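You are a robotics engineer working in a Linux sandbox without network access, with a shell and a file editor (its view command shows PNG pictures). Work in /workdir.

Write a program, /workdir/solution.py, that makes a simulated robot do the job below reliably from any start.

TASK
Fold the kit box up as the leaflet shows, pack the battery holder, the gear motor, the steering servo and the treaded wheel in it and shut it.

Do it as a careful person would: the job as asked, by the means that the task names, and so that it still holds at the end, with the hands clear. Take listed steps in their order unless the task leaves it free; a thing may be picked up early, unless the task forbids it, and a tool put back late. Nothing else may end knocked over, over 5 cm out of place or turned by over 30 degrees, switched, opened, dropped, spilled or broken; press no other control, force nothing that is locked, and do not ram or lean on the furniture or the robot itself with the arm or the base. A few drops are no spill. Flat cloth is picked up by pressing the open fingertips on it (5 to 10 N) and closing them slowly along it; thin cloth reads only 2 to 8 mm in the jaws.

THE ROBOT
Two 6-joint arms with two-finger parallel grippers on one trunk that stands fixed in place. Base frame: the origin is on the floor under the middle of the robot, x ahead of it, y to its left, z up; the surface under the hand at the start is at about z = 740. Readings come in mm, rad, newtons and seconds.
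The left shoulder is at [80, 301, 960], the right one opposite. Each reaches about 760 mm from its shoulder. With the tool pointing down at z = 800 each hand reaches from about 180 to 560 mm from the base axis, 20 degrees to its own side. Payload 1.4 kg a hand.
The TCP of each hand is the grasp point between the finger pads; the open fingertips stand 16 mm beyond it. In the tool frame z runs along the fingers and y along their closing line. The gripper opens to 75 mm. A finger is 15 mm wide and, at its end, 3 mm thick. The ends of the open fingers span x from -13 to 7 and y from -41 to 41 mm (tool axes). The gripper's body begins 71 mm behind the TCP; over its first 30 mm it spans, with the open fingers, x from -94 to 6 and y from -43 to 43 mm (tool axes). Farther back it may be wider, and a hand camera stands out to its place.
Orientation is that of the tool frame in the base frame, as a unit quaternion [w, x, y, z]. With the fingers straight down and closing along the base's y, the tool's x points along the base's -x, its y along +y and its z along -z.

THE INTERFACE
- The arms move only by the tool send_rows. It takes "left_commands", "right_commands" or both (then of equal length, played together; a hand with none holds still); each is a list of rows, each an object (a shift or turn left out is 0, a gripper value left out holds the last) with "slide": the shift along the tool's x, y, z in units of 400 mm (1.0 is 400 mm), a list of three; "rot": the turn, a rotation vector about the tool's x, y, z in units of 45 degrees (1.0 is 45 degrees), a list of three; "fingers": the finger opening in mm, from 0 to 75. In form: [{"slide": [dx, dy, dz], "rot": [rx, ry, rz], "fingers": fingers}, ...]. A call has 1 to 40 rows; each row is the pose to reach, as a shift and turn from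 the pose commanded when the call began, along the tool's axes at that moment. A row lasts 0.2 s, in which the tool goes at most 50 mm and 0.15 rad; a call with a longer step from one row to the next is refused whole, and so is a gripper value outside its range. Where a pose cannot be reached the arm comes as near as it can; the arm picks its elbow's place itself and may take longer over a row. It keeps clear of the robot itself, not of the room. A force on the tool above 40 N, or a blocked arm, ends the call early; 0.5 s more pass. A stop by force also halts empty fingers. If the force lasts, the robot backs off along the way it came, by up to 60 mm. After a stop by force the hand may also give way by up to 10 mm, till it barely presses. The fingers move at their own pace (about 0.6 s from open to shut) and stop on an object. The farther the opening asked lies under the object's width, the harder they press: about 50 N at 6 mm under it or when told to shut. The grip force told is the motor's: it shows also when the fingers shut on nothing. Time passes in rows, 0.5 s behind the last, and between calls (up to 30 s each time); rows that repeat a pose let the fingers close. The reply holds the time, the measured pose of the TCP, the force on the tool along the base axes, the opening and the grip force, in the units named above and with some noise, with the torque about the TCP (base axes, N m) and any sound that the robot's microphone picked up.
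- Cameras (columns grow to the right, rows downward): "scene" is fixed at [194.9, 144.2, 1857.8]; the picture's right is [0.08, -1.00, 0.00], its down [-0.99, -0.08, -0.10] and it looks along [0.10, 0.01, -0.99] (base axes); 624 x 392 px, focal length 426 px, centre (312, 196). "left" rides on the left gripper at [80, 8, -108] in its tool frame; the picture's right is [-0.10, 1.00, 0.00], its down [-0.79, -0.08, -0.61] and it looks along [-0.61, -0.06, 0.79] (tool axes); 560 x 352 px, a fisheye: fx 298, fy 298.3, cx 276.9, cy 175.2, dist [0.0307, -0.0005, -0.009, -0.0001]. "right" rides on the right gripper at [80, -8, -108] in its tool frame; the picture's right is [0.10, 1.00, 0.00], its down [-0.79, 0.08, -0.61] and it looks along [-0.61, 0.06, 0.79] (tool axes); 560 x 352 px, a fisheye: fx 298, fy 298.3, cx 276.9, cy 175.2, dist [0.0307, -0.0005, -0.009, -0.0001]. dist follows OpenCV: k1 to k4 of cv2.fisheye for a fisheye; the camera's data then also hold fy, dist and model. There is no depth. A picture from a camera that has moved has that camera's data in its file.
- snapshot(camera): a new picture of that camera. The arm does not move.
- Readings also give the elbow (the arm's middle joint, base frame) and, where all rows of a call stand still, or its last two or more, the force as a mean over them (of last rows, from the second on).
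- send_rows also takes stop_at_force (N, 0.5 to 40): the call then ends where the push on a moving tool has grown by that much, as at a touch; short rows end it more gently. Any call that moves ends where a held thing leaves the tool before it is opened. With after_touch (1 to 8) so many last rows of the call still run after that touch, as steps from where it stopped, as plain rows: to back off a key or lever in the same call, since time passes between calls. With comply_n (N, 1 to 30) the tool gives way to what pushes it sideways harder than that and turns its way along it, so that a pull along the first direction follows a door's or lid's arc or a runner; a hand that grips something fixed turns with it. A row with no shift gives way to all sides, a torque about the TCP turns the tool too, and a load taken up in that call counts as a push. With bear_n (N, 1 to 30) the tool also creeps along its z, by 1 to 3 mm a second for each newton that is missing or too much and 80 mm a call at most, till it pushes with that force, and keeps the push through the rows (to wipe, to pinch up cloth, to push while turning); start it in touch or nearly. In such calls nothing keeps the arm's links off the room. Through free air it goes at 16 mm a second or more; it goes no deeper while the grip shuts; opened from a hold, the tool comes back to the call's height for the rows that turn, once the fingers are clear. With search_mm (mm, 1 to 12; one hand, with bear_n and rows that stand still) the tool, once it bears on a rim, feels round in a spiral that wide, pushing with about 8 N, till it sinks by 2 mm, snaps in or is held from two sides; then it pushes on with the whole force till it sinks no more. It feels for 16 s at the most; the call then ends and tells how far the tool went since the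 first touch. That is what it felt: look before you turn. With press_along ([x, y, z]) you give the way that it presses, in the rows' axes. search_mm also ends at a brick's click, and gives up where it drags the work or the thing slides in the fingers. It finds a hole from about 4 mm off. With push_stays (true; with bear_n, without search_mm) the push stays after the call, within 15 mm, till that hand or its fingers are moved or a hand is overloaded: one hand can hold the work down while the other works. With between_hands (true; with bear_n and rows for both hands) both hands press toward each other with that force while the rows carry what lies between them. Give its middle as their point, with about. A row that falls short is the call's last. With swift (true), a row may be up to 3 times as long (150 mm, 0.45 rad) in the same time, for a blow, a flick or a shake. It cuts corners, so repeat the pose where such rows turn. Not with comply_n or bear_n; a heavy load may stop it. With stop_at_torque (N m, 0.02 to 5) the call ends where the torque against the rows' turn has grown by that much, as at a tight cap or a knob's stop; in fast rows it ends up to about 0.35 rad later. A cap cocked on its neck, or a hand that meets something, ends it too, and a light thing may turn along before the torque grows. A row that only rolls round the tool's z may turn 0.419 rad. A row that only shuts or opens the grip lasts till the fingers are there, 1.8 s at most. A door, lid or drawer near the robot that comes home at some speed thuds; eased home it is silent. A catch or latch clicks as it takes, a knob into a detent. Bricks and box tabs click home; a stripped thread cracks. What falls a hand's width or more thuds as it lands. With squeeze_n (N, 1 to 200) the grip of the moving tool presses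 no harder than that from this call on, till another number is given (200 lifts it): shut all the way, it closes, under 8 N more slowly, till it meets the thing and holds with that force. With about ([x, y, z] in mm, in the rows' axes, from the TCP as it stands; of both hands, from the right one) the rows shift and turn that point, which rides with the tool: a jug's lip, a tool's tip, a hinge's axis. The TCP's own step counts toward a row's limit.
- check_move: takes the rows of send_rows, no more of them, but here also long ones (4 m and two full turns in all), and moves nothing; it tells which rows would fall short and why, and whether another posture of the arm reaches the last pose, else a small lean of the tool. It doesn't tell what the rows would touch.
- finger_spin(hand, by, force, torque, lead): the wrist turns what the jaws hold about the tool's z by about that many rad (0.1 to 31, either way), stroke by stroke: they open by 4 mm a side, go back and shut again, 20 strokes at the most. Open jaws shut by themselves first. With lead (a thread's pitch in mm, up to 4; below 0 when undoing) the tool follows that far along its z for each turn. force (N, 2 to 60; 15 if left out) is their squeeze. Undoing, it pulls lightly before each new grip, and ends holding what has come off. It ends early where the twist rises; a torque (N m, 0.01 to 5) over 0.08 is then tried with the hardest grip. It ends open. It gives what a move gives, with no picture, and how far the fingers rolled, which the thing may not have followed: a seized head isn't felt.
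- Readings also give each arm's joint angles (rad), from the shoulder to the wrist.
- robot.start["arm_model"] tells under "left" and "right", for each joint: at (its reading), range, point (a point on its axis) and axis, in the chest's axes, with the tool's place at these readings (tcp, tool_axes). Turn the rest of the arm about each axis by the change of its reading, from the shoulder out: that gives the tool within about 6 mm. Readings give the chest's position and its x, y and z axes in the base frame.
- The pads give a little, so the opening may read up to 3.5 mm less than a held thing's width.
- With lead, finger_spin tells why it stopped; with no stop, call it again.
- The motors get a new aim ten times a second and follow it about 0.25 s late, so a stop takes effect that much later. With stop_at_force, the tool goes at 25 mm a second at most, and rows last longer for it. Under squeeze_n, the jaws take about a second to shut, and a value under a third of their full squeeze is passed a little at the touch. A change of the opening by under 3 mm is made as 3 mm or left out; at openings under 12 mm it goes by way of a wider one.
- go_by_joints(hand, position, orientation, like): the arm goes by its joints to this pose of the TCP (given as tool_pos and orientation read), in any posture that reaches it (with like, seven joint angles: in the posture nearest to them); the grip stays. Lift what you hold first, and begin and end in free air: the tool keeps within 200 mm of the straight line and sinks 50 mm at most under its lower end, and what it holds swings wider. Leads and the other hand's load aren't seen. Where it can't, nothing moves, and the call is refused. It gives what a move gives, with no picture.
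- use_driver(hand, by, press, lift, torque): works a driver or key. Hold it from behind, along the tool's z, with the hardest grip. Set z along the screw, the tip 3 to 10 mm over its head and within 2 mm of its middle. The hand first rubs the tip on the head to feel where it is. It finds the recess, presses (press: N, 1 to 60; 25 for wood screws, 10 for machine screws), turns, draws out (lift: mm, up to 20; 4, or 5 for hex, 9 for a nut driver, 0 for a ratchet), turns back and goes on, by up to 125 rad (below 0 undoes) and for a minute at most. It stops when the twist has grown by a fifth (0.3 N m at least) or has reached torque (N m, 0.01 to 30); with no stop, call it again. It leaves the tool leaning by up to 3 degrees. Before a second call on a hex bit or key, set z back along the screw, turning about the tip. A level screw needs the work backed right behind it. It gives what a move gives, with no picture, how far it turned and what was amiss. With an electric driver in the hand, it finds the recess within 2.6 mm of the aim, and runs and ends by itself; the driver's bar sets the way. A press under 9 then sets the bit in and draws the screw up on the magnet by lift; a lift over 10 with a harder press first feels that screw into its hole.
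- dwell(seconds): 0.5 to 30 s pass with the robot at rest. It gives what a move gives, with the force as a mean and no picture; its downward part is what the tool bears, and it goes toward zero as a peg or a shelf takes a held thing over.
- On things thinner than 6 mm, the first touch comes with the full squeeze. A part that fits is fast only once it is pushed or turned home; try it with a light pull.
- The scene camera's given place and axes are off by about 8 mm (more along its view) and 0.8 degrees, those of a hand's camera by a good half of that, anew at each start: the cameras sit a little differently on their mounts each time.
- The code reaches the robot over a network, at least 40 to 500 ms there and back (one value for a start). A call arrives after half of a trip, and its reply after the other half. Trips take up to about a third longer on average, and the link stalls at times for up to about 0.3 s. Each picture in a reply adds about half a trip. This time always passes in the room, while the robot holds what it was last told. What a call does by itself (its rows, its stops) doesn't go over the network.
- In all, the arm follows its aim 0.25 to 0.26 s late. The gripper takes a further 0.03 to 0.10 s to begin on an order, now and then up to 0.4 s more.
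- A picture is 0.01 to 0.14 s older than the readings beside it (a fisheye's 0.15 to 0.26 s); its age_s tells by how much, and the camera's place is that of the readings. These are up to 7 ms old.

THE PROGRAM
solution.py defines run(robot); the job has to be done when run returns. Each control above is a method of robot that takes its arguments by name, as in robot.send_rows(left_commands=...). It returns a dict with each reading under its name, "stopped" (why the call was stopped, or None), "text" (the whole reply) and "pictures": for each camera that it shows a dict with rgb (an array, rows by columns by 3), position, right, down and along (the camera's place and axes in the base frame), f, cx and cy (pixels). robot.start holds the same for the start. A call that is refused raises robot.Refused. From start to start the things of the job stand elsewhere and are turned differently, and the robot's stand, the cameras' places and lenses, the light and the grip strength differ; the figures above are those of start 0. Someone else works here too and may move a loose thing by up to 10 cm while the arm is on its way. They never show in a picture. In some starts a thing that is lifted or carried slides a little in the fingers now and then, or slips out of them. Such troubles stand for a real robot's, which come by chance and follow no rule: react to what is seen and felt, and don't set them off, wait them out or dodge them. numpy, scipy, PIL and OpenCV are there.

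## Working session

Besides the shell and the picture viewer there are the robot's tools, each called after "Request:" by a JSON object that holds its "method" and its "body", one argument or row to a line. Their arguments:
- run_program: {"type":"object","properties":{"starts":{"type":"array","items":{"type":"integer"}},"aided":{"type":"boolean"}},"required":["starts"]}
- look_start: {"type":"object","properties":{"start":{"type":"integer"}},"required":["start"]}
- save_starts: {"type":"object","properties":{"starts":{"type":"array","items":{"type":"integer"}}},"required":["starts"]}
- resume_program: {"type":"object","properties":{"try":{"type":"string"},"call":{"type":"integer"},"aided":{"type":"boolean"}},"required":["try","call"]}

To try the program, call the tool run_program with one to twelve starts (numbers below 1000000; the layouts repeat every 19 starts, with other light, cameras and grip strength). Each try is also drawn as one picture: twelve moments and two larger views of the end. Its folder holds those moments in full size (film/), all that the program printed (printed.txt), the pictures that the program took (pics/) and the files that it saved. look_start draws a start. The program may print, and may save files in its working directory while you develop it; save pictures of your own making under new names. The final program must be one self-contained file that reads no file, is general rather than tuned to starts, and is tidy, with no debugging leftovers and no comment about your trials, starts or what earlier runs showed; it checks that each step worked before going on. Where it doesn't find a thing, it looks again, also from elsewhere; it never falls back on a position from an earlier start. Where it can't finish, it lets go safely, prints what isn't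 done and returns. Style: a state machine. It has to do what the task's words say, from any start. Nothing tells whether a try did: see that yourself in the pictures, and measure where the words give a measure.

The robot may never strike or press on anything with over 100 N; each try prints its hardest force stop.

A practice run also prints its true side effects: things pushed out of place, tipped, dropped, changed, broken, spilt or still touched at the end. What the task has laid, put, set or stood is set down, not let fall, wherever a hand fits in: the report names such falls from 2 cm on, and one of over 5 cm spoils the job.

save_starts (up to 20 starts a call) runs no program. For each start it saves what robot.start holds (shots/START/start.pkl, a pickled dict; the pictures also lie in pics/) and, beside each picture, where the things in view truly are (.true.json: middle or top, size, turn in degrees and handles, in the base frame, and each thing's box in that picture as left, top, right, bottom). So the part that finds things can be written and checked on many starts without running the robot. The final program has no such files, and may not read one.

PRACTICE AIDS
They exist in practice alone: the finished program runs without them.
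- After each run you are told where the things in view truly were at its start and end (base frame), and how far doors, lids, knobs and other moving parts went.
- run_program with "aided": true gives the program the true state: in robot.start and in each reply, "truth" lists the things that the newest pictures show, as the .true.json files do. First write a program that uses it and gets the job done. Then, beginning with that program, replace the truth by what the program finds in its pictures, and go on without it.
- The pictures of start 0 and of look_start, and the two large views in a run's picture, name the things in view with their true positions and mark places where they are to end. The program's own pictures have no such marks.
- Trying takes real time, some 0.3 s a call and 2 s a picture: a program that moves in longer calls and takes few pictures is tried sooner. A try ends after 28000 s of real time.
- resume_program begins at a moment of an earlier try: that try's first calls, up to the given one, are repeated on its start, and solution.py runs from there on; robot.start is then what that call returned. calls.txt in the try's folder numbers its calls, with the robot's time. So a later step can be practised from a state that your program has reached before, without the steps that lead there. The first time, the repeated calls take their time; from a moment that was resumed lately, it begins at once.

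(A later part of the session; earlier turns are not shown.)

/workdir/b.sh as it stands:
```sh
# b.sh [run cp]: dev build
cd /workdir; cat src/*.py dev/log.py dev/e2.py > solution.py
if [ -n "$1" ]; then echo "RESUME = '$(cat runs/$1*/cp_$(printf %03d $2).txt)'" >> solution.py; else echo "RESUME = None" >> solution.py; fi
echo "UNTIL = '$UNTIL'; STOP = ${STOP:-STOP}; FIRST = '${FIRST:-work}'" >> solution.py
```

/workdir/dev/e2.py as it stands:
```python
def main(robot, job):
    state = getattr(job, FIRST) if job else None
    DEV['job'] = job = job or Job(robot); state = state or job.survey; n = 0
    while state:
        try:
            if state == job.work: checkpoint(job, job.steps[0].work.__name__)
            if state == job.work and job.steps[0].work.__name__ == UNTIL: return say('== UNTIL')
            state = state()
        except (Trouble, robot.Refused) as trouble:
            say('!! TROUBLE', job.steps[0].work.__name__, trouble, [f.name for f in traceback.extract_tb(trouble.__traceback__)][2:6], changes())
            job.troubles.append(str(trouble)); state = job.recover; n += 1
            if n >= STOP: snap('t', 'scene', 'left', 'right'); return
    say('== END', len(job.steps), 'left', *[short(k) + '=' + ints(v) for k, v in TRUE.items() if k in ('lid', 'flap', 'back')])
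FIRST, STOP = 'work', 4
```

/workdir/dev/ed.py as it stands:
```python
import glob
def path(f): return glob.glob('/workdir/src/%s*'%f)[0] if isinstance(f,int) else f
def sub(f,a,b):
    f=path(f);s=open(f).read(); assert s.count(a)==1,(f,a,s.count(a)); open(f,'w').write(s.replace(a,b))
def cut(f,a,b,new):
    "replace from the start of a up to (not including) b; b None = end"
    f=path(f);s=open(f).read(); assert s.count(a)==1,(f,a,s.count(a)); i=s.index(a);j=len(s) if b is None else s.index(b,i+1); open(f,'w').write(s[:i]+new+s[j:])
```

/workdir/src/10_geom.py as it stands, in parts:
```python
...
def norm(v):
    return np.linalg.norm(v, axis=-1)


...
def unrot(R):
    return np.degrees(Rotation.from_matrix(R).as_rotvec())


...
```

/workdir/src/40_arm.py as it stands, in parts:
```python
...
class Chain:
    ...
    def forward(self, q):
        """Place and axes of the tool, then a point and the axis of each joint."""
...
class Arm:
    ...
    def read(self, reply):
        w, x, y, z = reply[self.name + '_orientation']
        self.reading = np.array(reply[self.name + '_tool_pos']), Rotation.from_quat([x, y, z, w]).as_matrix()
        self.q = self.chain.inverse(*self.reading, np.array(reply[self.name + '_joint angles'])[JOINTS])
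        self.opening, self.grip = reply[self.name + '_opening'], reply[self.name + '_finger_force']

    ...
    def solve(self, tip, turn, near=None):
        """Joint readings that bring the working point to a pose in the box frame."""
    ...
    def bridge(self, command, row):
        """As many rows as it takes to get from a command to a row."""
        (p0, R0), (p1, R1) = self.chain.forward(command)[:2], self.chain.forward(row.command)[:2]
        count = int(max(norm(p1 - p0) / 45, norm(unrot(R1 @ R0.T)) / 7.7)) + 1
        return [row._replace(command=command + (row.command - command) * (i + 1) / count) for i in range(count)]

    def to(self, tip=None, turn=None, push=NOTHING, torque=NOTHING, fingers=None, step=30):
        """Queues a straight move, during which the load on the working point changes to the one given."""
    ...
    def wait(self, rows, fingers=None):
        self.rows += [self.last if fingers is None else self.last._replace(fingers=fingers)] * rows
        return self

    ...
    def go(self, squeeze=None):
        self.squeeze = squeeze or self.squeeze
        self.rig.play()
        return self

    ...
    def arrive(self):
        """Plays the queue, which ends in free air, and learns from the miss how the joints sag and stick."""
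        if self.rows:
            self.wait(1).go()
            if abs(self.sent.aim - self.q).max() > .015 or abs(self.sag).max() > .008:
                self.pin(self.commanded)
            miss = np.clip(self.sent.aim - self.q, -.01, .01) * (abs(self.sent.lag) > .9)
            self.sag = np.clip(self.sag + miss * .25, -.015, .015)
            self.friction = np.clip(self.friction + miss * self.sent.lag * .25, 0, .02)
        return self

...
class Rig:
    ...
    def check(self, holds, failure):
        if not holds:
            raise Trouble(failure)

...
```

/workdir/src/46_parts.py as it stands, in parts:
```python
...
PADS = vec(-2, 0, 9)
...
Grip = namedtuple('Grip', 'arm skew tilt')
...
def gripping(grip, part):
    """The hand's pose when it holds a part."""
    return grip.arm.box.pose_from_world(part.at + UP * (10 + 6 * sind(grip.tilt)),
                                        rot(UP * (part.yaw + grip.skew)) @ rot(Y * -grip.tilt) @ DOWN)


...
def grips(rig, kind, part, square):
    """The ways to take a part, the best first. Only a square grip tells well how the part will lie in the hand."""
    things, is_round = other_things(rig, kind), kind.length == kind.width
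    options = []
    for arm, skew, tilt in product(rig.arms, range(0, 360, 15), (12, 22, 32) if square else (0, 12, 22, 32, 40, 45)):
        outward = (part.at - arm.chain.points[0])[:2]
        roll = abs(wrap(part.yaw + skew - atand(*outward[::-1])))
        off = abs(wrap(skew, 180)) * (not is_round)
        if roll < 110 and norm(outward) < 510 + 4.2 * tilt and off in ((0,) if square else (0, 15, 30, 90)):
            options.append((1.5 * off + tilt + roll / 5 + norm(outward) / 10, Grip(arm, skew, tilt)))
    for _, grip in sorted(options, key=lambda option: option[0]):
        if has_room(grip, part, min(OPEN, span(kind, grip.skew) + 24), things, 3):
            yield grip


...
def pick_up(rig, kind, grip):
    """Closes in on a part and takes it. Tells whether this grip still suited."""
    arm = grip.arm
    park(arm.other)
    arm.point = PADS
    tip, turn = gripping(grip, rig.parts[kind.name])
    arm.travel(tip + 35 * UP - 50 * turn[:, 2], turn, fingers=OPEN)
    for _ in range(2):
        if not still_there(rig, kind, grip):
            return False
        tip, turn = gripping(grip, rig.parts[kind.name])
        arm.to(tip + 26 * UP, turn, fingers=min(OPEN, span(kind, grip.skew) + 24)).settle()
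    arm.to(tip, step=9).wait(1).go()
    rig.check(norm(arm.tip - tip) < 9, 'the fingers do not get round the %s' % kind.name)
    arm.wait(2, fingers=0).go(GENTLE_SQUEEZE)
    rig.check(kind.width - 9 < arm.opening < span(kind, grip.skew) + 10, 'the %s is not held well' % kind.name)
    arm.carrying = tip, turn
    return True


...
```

```bash
cd /workdir && python3 - <<'E'
exec(open('/workdir/dev/ed.py').read())
sub(40,'''        """As many rows as it takes to get from a command to a row."""
        (p0, R0), (p1, R1) = self.chain.forward(command)[:2], self.chain.forward(row.command)[:2]
        count = int(max(norm(p1 - p0) / 45, norm(unrot(R1 @ R0.T)) / 7.7)) + 1
''','''        """As many rows as it takes to get from a command to a row. A stretched arm goes slowly, or it would swing."""
        (p0, R0), (p1, R1) = self.chain.forward(command)[:2], self.chain.forward(row.command)[:2]
        elbow = np.maximum([command[2], row.command[2]], .45)
        count = int(max(norm(p1 - p0) / 45, norm(unrot(R1 @ R0.T)) / 7.7, np.ptp(elbow ** -2) * 2.5)) + 1
''')
sub(40,'''            if abs(self.sent.aim - self.q).max() > .015 or''','''            if abs(self.sent.aim - self.q).max() > .015:
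                self.wait(4).go()
            if abs(self.sent.aim - self.q).max() > .015 or''')
sub(46,'''            options.append((1.5 * off + tilt + roll / 5 + norm(outward) / 10, Grip(arm, skew, tilt)))
''','''            arm.point, grip = PADS, Grip(arm, skew, tilt)
            with suppress(NoWay):
                stretch = max(0, 50 - np.degrees(arm.solve(*gripping(grip, part))[2]))
                options.append((1.5 * off + tilt + roll / 5 + norm(outward) / 10 + 1.5 * stretch, grip))
''')
sub(46,'''    for _ in range(2):
        if not still_there''','''    for _ in range(2 if grip.tilt < 30 else 1):     # from a leaning hand the closer view would be too flat
        if not still_there''')
sub(46,'''    arm.to(tip, step=9).wait(1).go()
    rig.check(norm(arm.tip - tip) < 9,''','''    arm.to(tip, step=9).wait(2).go()
    rig.check(norm(arm.tip - tip) < 9,''')
E
grep -n "^!!" -B14 runs/096_start29/out.txt | cut -c1-190; sed -n '/^class Crease/,/^def turn_ear/p' src/50_fold.py
```

```text
76-#70 r bend -102,-50,1 e8,0,-0 r-1,-2,-0 F4,1,-22 o68/13 
77-*71 r bend -90,-50,21 e11,-1,-5 r0,-2,1 F4,-1,-26 o53 s-=17
78-#72 r bend -97,-50,21 e6,1,0 r1,-1,0 F-1,0,-17 o74 
79-#73 r bend -97,-50,63 e2,2,1 r0,0,-0 F-2,0,-0 o75 
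80-#74 r crease_in_stages -114,-50,46 e1,1,-0 r0,0,-0 F1,0,-2 o75 
81-L75 r crease_in_stages 155/1.00/-137 d0,0,1 r0,0,0 boxerr-4,2,0 s- 16~2(17)
82-#76 r bend -100,-50,10 e-1,0,-0 r0,0,0 F-1,1,-1 o75 
83-#77 r bend -100,-50,2 e-8,-1,-3 r0,2,0 F0,-2,-23 o75 
84-#78 r bend -100,-50,2 e9,1,0 r0,-2,0 F4,-1,-26 o67/12 
85-*79 r bend -87,-50,20 e8,1,-2 r0,-2,1 F5,-1,-28 o55/9 s-=69
86-   ! send_rows ['stopped in row 4 (right hand): the force on the tool passed its limit at 40 N 
87-#81 pin l
88-#82 pin r
89-*82 r bend -86,-50,24 e0,0,0 r0,0,0 F2,0,-0 o49 box=397,-179,742,6,0 s-=33
90:!! TROUBLE fold_sides a move was cut short ['fold_sides', 'crease_in_stages', 'bend', 'go'] 
class Crease:
    """A panel that hinges on card which lies on the table."""

    def __init__(self, box, name, at, out, length, yaw):
        self.box, self.name, self.length, self.turn = box, name, length, facing(yaw)
        self.hinge, self.out, self.axis = vec(*at, 1.5), out, np.cross(out, UP)

    @property
    def angle(self):
        return self.box.angles[self.name]

    def ray(self, angle):
        return self.out * cosd(angle) + UP * sind(angle)

    def edge(self, angle, radius=None):
        """A point of the panel's outer face."""
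        return self.hinge + (radius or self.length) * self.ray(angle) + 1.5 * self.ray(angle - 90)


class Pinch:
    """Bends a panel with one hand: one finger stands on the card and holds it down, the other draws the edge in.

    The hand rolls over its standing finger so that the edge never has to slip on the other finger's pad.
    """

    def __init__(self, arm, crease, most_tilt):
        self.arm, self.crease, self.most_tilt = arm, crease, most_tilt
        self.start = max(crease.angle, 0)
        height = crease.edge(self.start)[2]
        self.depth = deepest = height - min(2, height / 3)
        for _ in range(4):
            self.first_tilt = np.degrees(np.arcsin((height - self.depth - 3) / OPEN))
            reach = crease.ray(self.first_tilt) * (OPEN - 5)
            self.foot = (self.finger(self.start, self.first_tilt) - reach) * [1, 1, 0] + 3 * UP
            self.depth = min(deepest, max(10, crease.length - norm(self.foot - crease.hinge) * sind(most_tilt - 2)))

    def finger(self, angle, tilt):
        """Place of the drawing fingertip."""
        return self.crease.edge(angle) + self.crease.ray(max(tilt - 90, angle - 180)) * self.depth

    def shape(self, angle):
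        """Tilt and opening of the hand when the panel stands at this angle."""
        out = self.crease.out
        span = self.crease.edge(angle) - self.foot
        tilt = atand(span[2], span @ out) - np.degrees(np.arcsin(min(1, self.depth / norm(span))))
        span = self.finger(angle, tilt if norm(span) > self.depth * 1.2 else 0) - self.foot
        return atand(span[2], span @ out), norm(span)

    def pose(self, tilt, opening, lift=0):
        crease = self.crease
        return self.foot + crease.ray(tilt) * opening / 2 + UP * lift, rot(crease.axis * tilt) @ crease.turn

    def lean(self, tilt, opening, carried=0., draw=0., press=24., **how):
        """Queues a move with the hand pressing down; carried is the part of that which the drawing finger bears."""
        crease, press = self.crease, press + tilt / 10
        torque = crease.axis * ((press / 2 - carried) * opening * cosd(tilt))
        return self.arm.to(*self.pose(tilt, opening), -press * UP - draw * crease.out, torque, **how)

    def viewpoint(self):
        """A pose from which the panel's edge shows against the table: from outside while it is low, else from inside."""
        crease, above = self.crease, UP * (self.crease.edge(self.start)[2] + 25)
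        if self.start > 60:
            return crease.hinge - crease.out * 55 + above, crease.turn
        swung = rot(np.cross(crease.turn[:, 0], crease.out) * 30) @ crease.turn
        return crease.hinge + crease.out * (crease.length - 20) + above, swung

    def bend(self, limit):
        """Bends the panel as far as the hand may tilt, and tells how far that is."""
        arm, tilt, reached = self.arm, self.first_tilt, self.start
        on_table, ahead = 6 * (self.depth < 6), 10 if self.start < 35 else 3
        squeeze = 13 if self.start < 20 else 18
        arm.to(*self.pose(tilt, OPEN, self.depth + 18)).to(*self.pose(tilt, OPEN, 8), step=12).settle().touch_down(8)
        self.lean(tilt, OPEN, on_table).go()
        arm.anchor()
        self.lean(tilt, OPEN, on_table, 4).wait(1, OPEN - 5 - ahead).go(squeeze)
        for angle in steps(self.start, limit, 5):
            if self.shape(angle)[0] > self.most_tilt + 1:
                break
            reached = angle
            self.roll_to(angle, 5, ahead)
        arm.wait(25 if reached > 125 else 0).go(squeeze)
        self.roll_to(reached, 0, ahead)
        arm.wait(2)
        for angle in steps(reached, min(reached - 10, 100), 6):
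            tilt = self.roll_to(angle, 0, -2)
        self.lean(tilt, OPEN, press=14, fingers=OPEN, step=4).go()
        arm.to().by(UP * (25 + OPEN / 2 * sind(tilt)), turn=self.crease.turn).go(FULL_SQUEEZE)
        return reached

    def roll_to(self, angle, draw, ahead):
        tilt, opening = self.shape(angle)
        carried = np.interp(angle, [self.start, self.start + 10, 105, 150], [0, -5, -3, 10 if draw else 0])
        self.lean(tilt, opening, carried, draw, 24 if draw else 14, fingers=max(12, opening - ahead))
        return tilt


def crease_in_stages(rig, arm, crease, wanted, tries=5, most_tilt=40, limits=(128, 156)):
    """Pinches till the panel rests at the wanted angle. The first limit holds while it is low and the lever short."""
    box = rig.box
    arm.point = FINGERTIPS
    guesses = []
    for attempt in range(tries + 1):
        arm.travel(*Pinch(arm, crease, most_tilt).viewpoint(), fingers=OPEN)
        rig.look(arm, *guesses)
        before = crease.angle
        if before > wanted or attempt == tries:
            return rig.check(before > wanted - 9, 'the crease of the %s does not take' % crease.name)
        pinches = [Pinch(arm, crease, most_tilt - less) for less in (0, 2, 4, 6)]
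        pinch = next((p for p in pinches if arm.reaches(*p.pose(p.most_tilt, 45))), pinches[-1])
        after = sprung_back(pinch.bend(limits[int(before > 62)]))
        ears = {name: box.angles[name] for name in NAMES if PANELS[name][0] == crease.name}
        guesses = [{**ears, crease.name: angle} for angle in (before, (before + after) / 2)]
        box.expect({crease.name: after, **dict.fromkeys(ears if after > 80 else (), -20)}, 12)
        rig.stirred()


def turn_ear(rig, arm, name, first):
```

```bash
cd /workdir && sed -n '/^def hold_floor/,$p' src/60_lid.py | head -150; for s in 22 24 29; do grep -E "press_lid|shut " runs/096_start$s/out.txt | cut -c1-150; done; grep -E "press_lid|shut " runs/089_start23/out.txt | cut -c1-150
```

```text
def hold_floor(arm):
    hold_down(arm, (0, 0), pitched(30), 25, -2 * Y, fingers=0)


# The angles of the back wall, the lid and the flap, and the pull along the lid.
LID_LIFT = [(0, 0, 75, 0), (12, 14, 64, 2), (42, 14, 24, 6), (68, 2, 10, 3), (14, 0, 76, 0)]


def lift_lid(rig, arm):
    """Pulls the lid up by its flap, so that the back wall's crease gives and the lid stays off the table."""
    arm.point = FINGERTIPS

    def hand(stage):
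        back, lid, flap, pull = between(LID_LIFT, stage)
        return on_lid(back, lid) + ray(back + lid + flap) * 13, pitched(back + lid + flap - 90), ray(back + lid + 15) * pull, 0

    tip, turn = hand(0)[:2]
    arm.travel(tip + vec(0, 20, 45), turn, fingers=50)
    rig.look(arm)
    hold_floor(arm.other)
    arm.to(tip + 10 * Y).to(tip, fingers=12, step=4).wait(2, fingers=0).go()
    arm.follow(hand, range(len(LID_LIFT)), .15, 8, 2)
    arm.wait(2, fingers=40).by(45 * UP).go()
    rig.box.expect({'back': 16, 'lid': -2, 'flap': 45})


# The angles of the back wall and the lid, the leading fingertip's place along the lid, the tilt, push and opening.
UNDER_LID = [(0, 5, 135, -52, 0, 0), (15, 45, 128, -48, 1, 0), (35, 40, 105, -48, 1, 0)]
BACK_UP = UNDER_LID + [(45, 35, 50, -50, 2, 0), (60, 28, 10, -50, 3, 0), (91, 28, 4, -45, 5, 0)]
LID_OVER = UNDER_LID + [(84, 18, 90, -40, 2, 0), (86, 45, 75, -32, 2.5, 40), (87, 70, 66, -30, 2.5, OPEN)]


def push_lid(arm, path, marks=(0, 3, 5)):
    """Gets under the lid's end and pushes the lid from behind."""
    arm.point = FINGERTIPS

    def hand(stage):
        back, lid, along, tilt, push, opening = between(path, stage)
        finger = on_lid(back, lid, along) + ray(back + lid - 90) * 2
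        return finger + ray(tilt) * (opening / 2 + 2), pitched(tilt), ray(back + lid + 75) * push, opening

    tip, turn = hand(marks[0])[:2]
    arm.travel(tip + 75 * Y, turn, fingers=0, above=120).to(tip).go()
    arm.follow(hand, marks, .15, 3)


def raise_back(rig, arm):
    """Pushes the back wall up against the ears; it then springs back halfway."""
    push_lid(arm, BACK_UP)
    arm.wait(15).to(vec(0, 130, 45), pitched(-52)).to(vec(0, 290, 45)).go()
    rig.box.expect({'back': 41, 'lid': 0})


def lower_lid(rig):
    """One hand stops the box from sliding, the other pushes the lid over till the flap hangs above the front wall."""
    rig.fore.point = FINGERTIPS
    rig.fore.travel(vec(0, -100, 33), pitched(60), fingers=0).to(vec(0, -83, 33), step=8)
    push_lid(rig.rear, LID_OVER, (0, 3, 5) if rig.box.angles['lid'] < 25 else (3, 4, 5))
    rig.box.expect({'back': 90, 'lid': 65}, 4)


def tuck_flap(rig):
    """The fore hand bends the flap in by its edge and takes it down behind the front wall; the other backs the box."""
    rear, fore, box = rig.rear, rig.fore, rig.box

    def hand(slope, flap, push=0):
        finger = on_lid(90, slope - 90) + ray(slope + flap) * 31 + ray(slope + flap - 90) * 1.5
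        return finger + ray(48) * 18, pitched(48), push * Y, 36

    def tucking(stage):
        return hand(*between([(slope, 66, 0), (157, 88, 2.5), (158, 110, 3), (169, 103, 3)], stage))

    fore.by(-50 * Y).to(hand(156, 45)[0] + ray(120) * 45, pitched(48), fingers=36)
    rig.stirred(5, 1)
    rig.look(fore)
    slope = box.angles['back'] + box.angles['lid']
    fore.to(hand(slope, 45)[0] + ray(120) * 18).settle(2).to(tucking(0)[0], step=6).go()
    stop = vec(0, 84, 43) + ray(-58) * 25
    rear.by(vec(0, 15, 12)).to(stop + vec(0, 25, 12), pitched(-58), fingers=48).to(stop + 7 * UP, step=8).settle(3)
    rear.by(-7 * UP).to(push=vec(0, -2, -12)).go()
    fore.follow(tucking, [0, 1], .2, 4)
    box.expect({'lid': 67, 'flap': 80})
    rig.stirred(5, 1)
    rig.look(fore)
    fore.follow(tucking, [1, 2, 2.5], .15, 4).follow(tucking, [2.5, 3], .15, 8, 1)
    fore.to(fore.tip - ray(48) * 18 + ray(20) * 18, pitched(20), push=vec(0, 2, -3)).go()
    fore.to(fore.tip + ray(20) * 18 - ray(0) * 18, pitched(0), push=-1.5 * UP).by(vec(0, -8, 8)).by(25 * UP).go()
    box.expect({'back': 88, 'lid': 86, 'flap': 92}, 3)


def press_lid(rig):
    rear, fore = rig.rear, rig.fore
    fore.to(vec(0, -52, 85), pitched(15), fingers=0).to(vec(0, -52, 48), push=-4 * UP, step=6).to(push=-9 * UP).wait(20).go()
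    rear.to().by(vec(0, 15, 10)).by(60 * UP).go()
    fore.to().by(10 * UP, step=3).by(70 * UP).go()
    rig.box.expect({'back': 88, 'lid': 93, 'flap': 85}, 3)


== CP 403 shut sag -1,-1,-1,0,0,1 0,0,-1,1,1,1
*423 r press_lid 0,-52,48 e-1,-4,-5 r-1,0,0 F0,0,-8 o0/41 flap=85 lid=94
#424 l press_lid 3,111,92 e0,0,0 r0,0,0 F1,1,2 o48 
#425 r press_lid 0,-52,128 e-1,-2,-2 r0,0,-0 F0,0,1 o0/41 
== CP 410 shut sag -1,1,-2,1,0,-1 0,-1,-1,0,0,0
*429 l press_lid 0,-52,48 e-2,-5,-6 r-1,0,0 F0,-1,-9 o0/41 back=88 flap=85 lid=95
#430 r press_lid 5,111,92 e1,-1,1 r0,0,-0 F0,0,2 o48 
#431 l press_lid 0,-52,128 e1,-3,-0 r0,0,0 F0,0,2 o0/40 
== CP 457 shut sag -1,-1,1,-2,1,-0 0,0,-1,-1,0,-0
*477 r press_lid 0,-52,48 e-2,-4,-6 r-1,0,0 F2,0,-8 o0/41 flap=86 lid=94
#478 l press_lid 5,110,92 e-1,0,1 r0,0,0 F-1,1,2 o48 
#479 r press_lid 0,-52,128 e-2,-2,-1 r0,0,0 F0,0,1 o0/42 
*614 r press_lid 0,-52,48 e-1,-1,13 r0,0,0 F1,1,-17 o0/43 holder=438,-157,752,179,1 w+=107
*615 l press_lid 2,111,92 e8,-10,6 r-1,-1,-0 F-2,1,2 o48 be+=89 flap=90 holder=437,-157,753,179,3 lid=88 w+=109
*616 r press_lid 0,-52,128 e-2,1,2 r1,0,0 F0,0,2 o0/42 holder=436,-157,752,179,0
```

```bash
cd /workdir && for d in 096_start22 096_start24 096_start29 091_start36 088_start9 089_start23; do grep -E "^L" runs/$d/out.txt | tail -1 | cut -c1-190;  grep "  inside" runs/$d/out.txt | tail -1; done; STOP=3 sh b.sh
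```

```text
L428 r inspect 261/1.00/-108 d-3,3,0 r0,0,0 boxerr-4,-7,-0 top 76~2(80)
   inside holder 31,-39,91 motor 29,46,121 servo -40,39,59 wheel -46,-30,95
L434 l inspect 249/1.00/-182 d0,1,1 r0,0,1 boxerr-2,-1,-0 top 76~2(80)
   inside holder 32,42,88 motor 32,-41,118 servo -41,-32,59 wheel -37,30,97
L482 r inspect 260/1.00/-187 d-3,2,1 r0,0,1 boxerr-4,3,-0
   inside holder 36,-37,92 motor 32,46,125 servo -34,36,58 wheel -43,-29,96
L489 r inspect 274/1.00/-131 d1,1,0 r0,0,0 boxerr-1,9,1 top 76~2(80)
   inside holder 34,-38,96 motor 32,45,122 servo -39,35,59 wheel -42,-27,97
L431 r inspect 275/1.00/-181 d-3,1,1 r0,0,0 boxerr-3,-2,0
   inside holder 32,-40,97 motor 32,45,95 servo -36,40,59 wheel -42,-31,101
L619 r inspect 221/0.97/-139 d-2,5,-0 r0,0,1 boxerr-1,3,0 be- 88~3(92) top 75~2(80) flap 85~3(90) w+ 104~2(111) lid 93~3(88)
   inside holder 50,-34,97 motor 9,40,88 servo -33,-34,62 wheel -34,26,97
```

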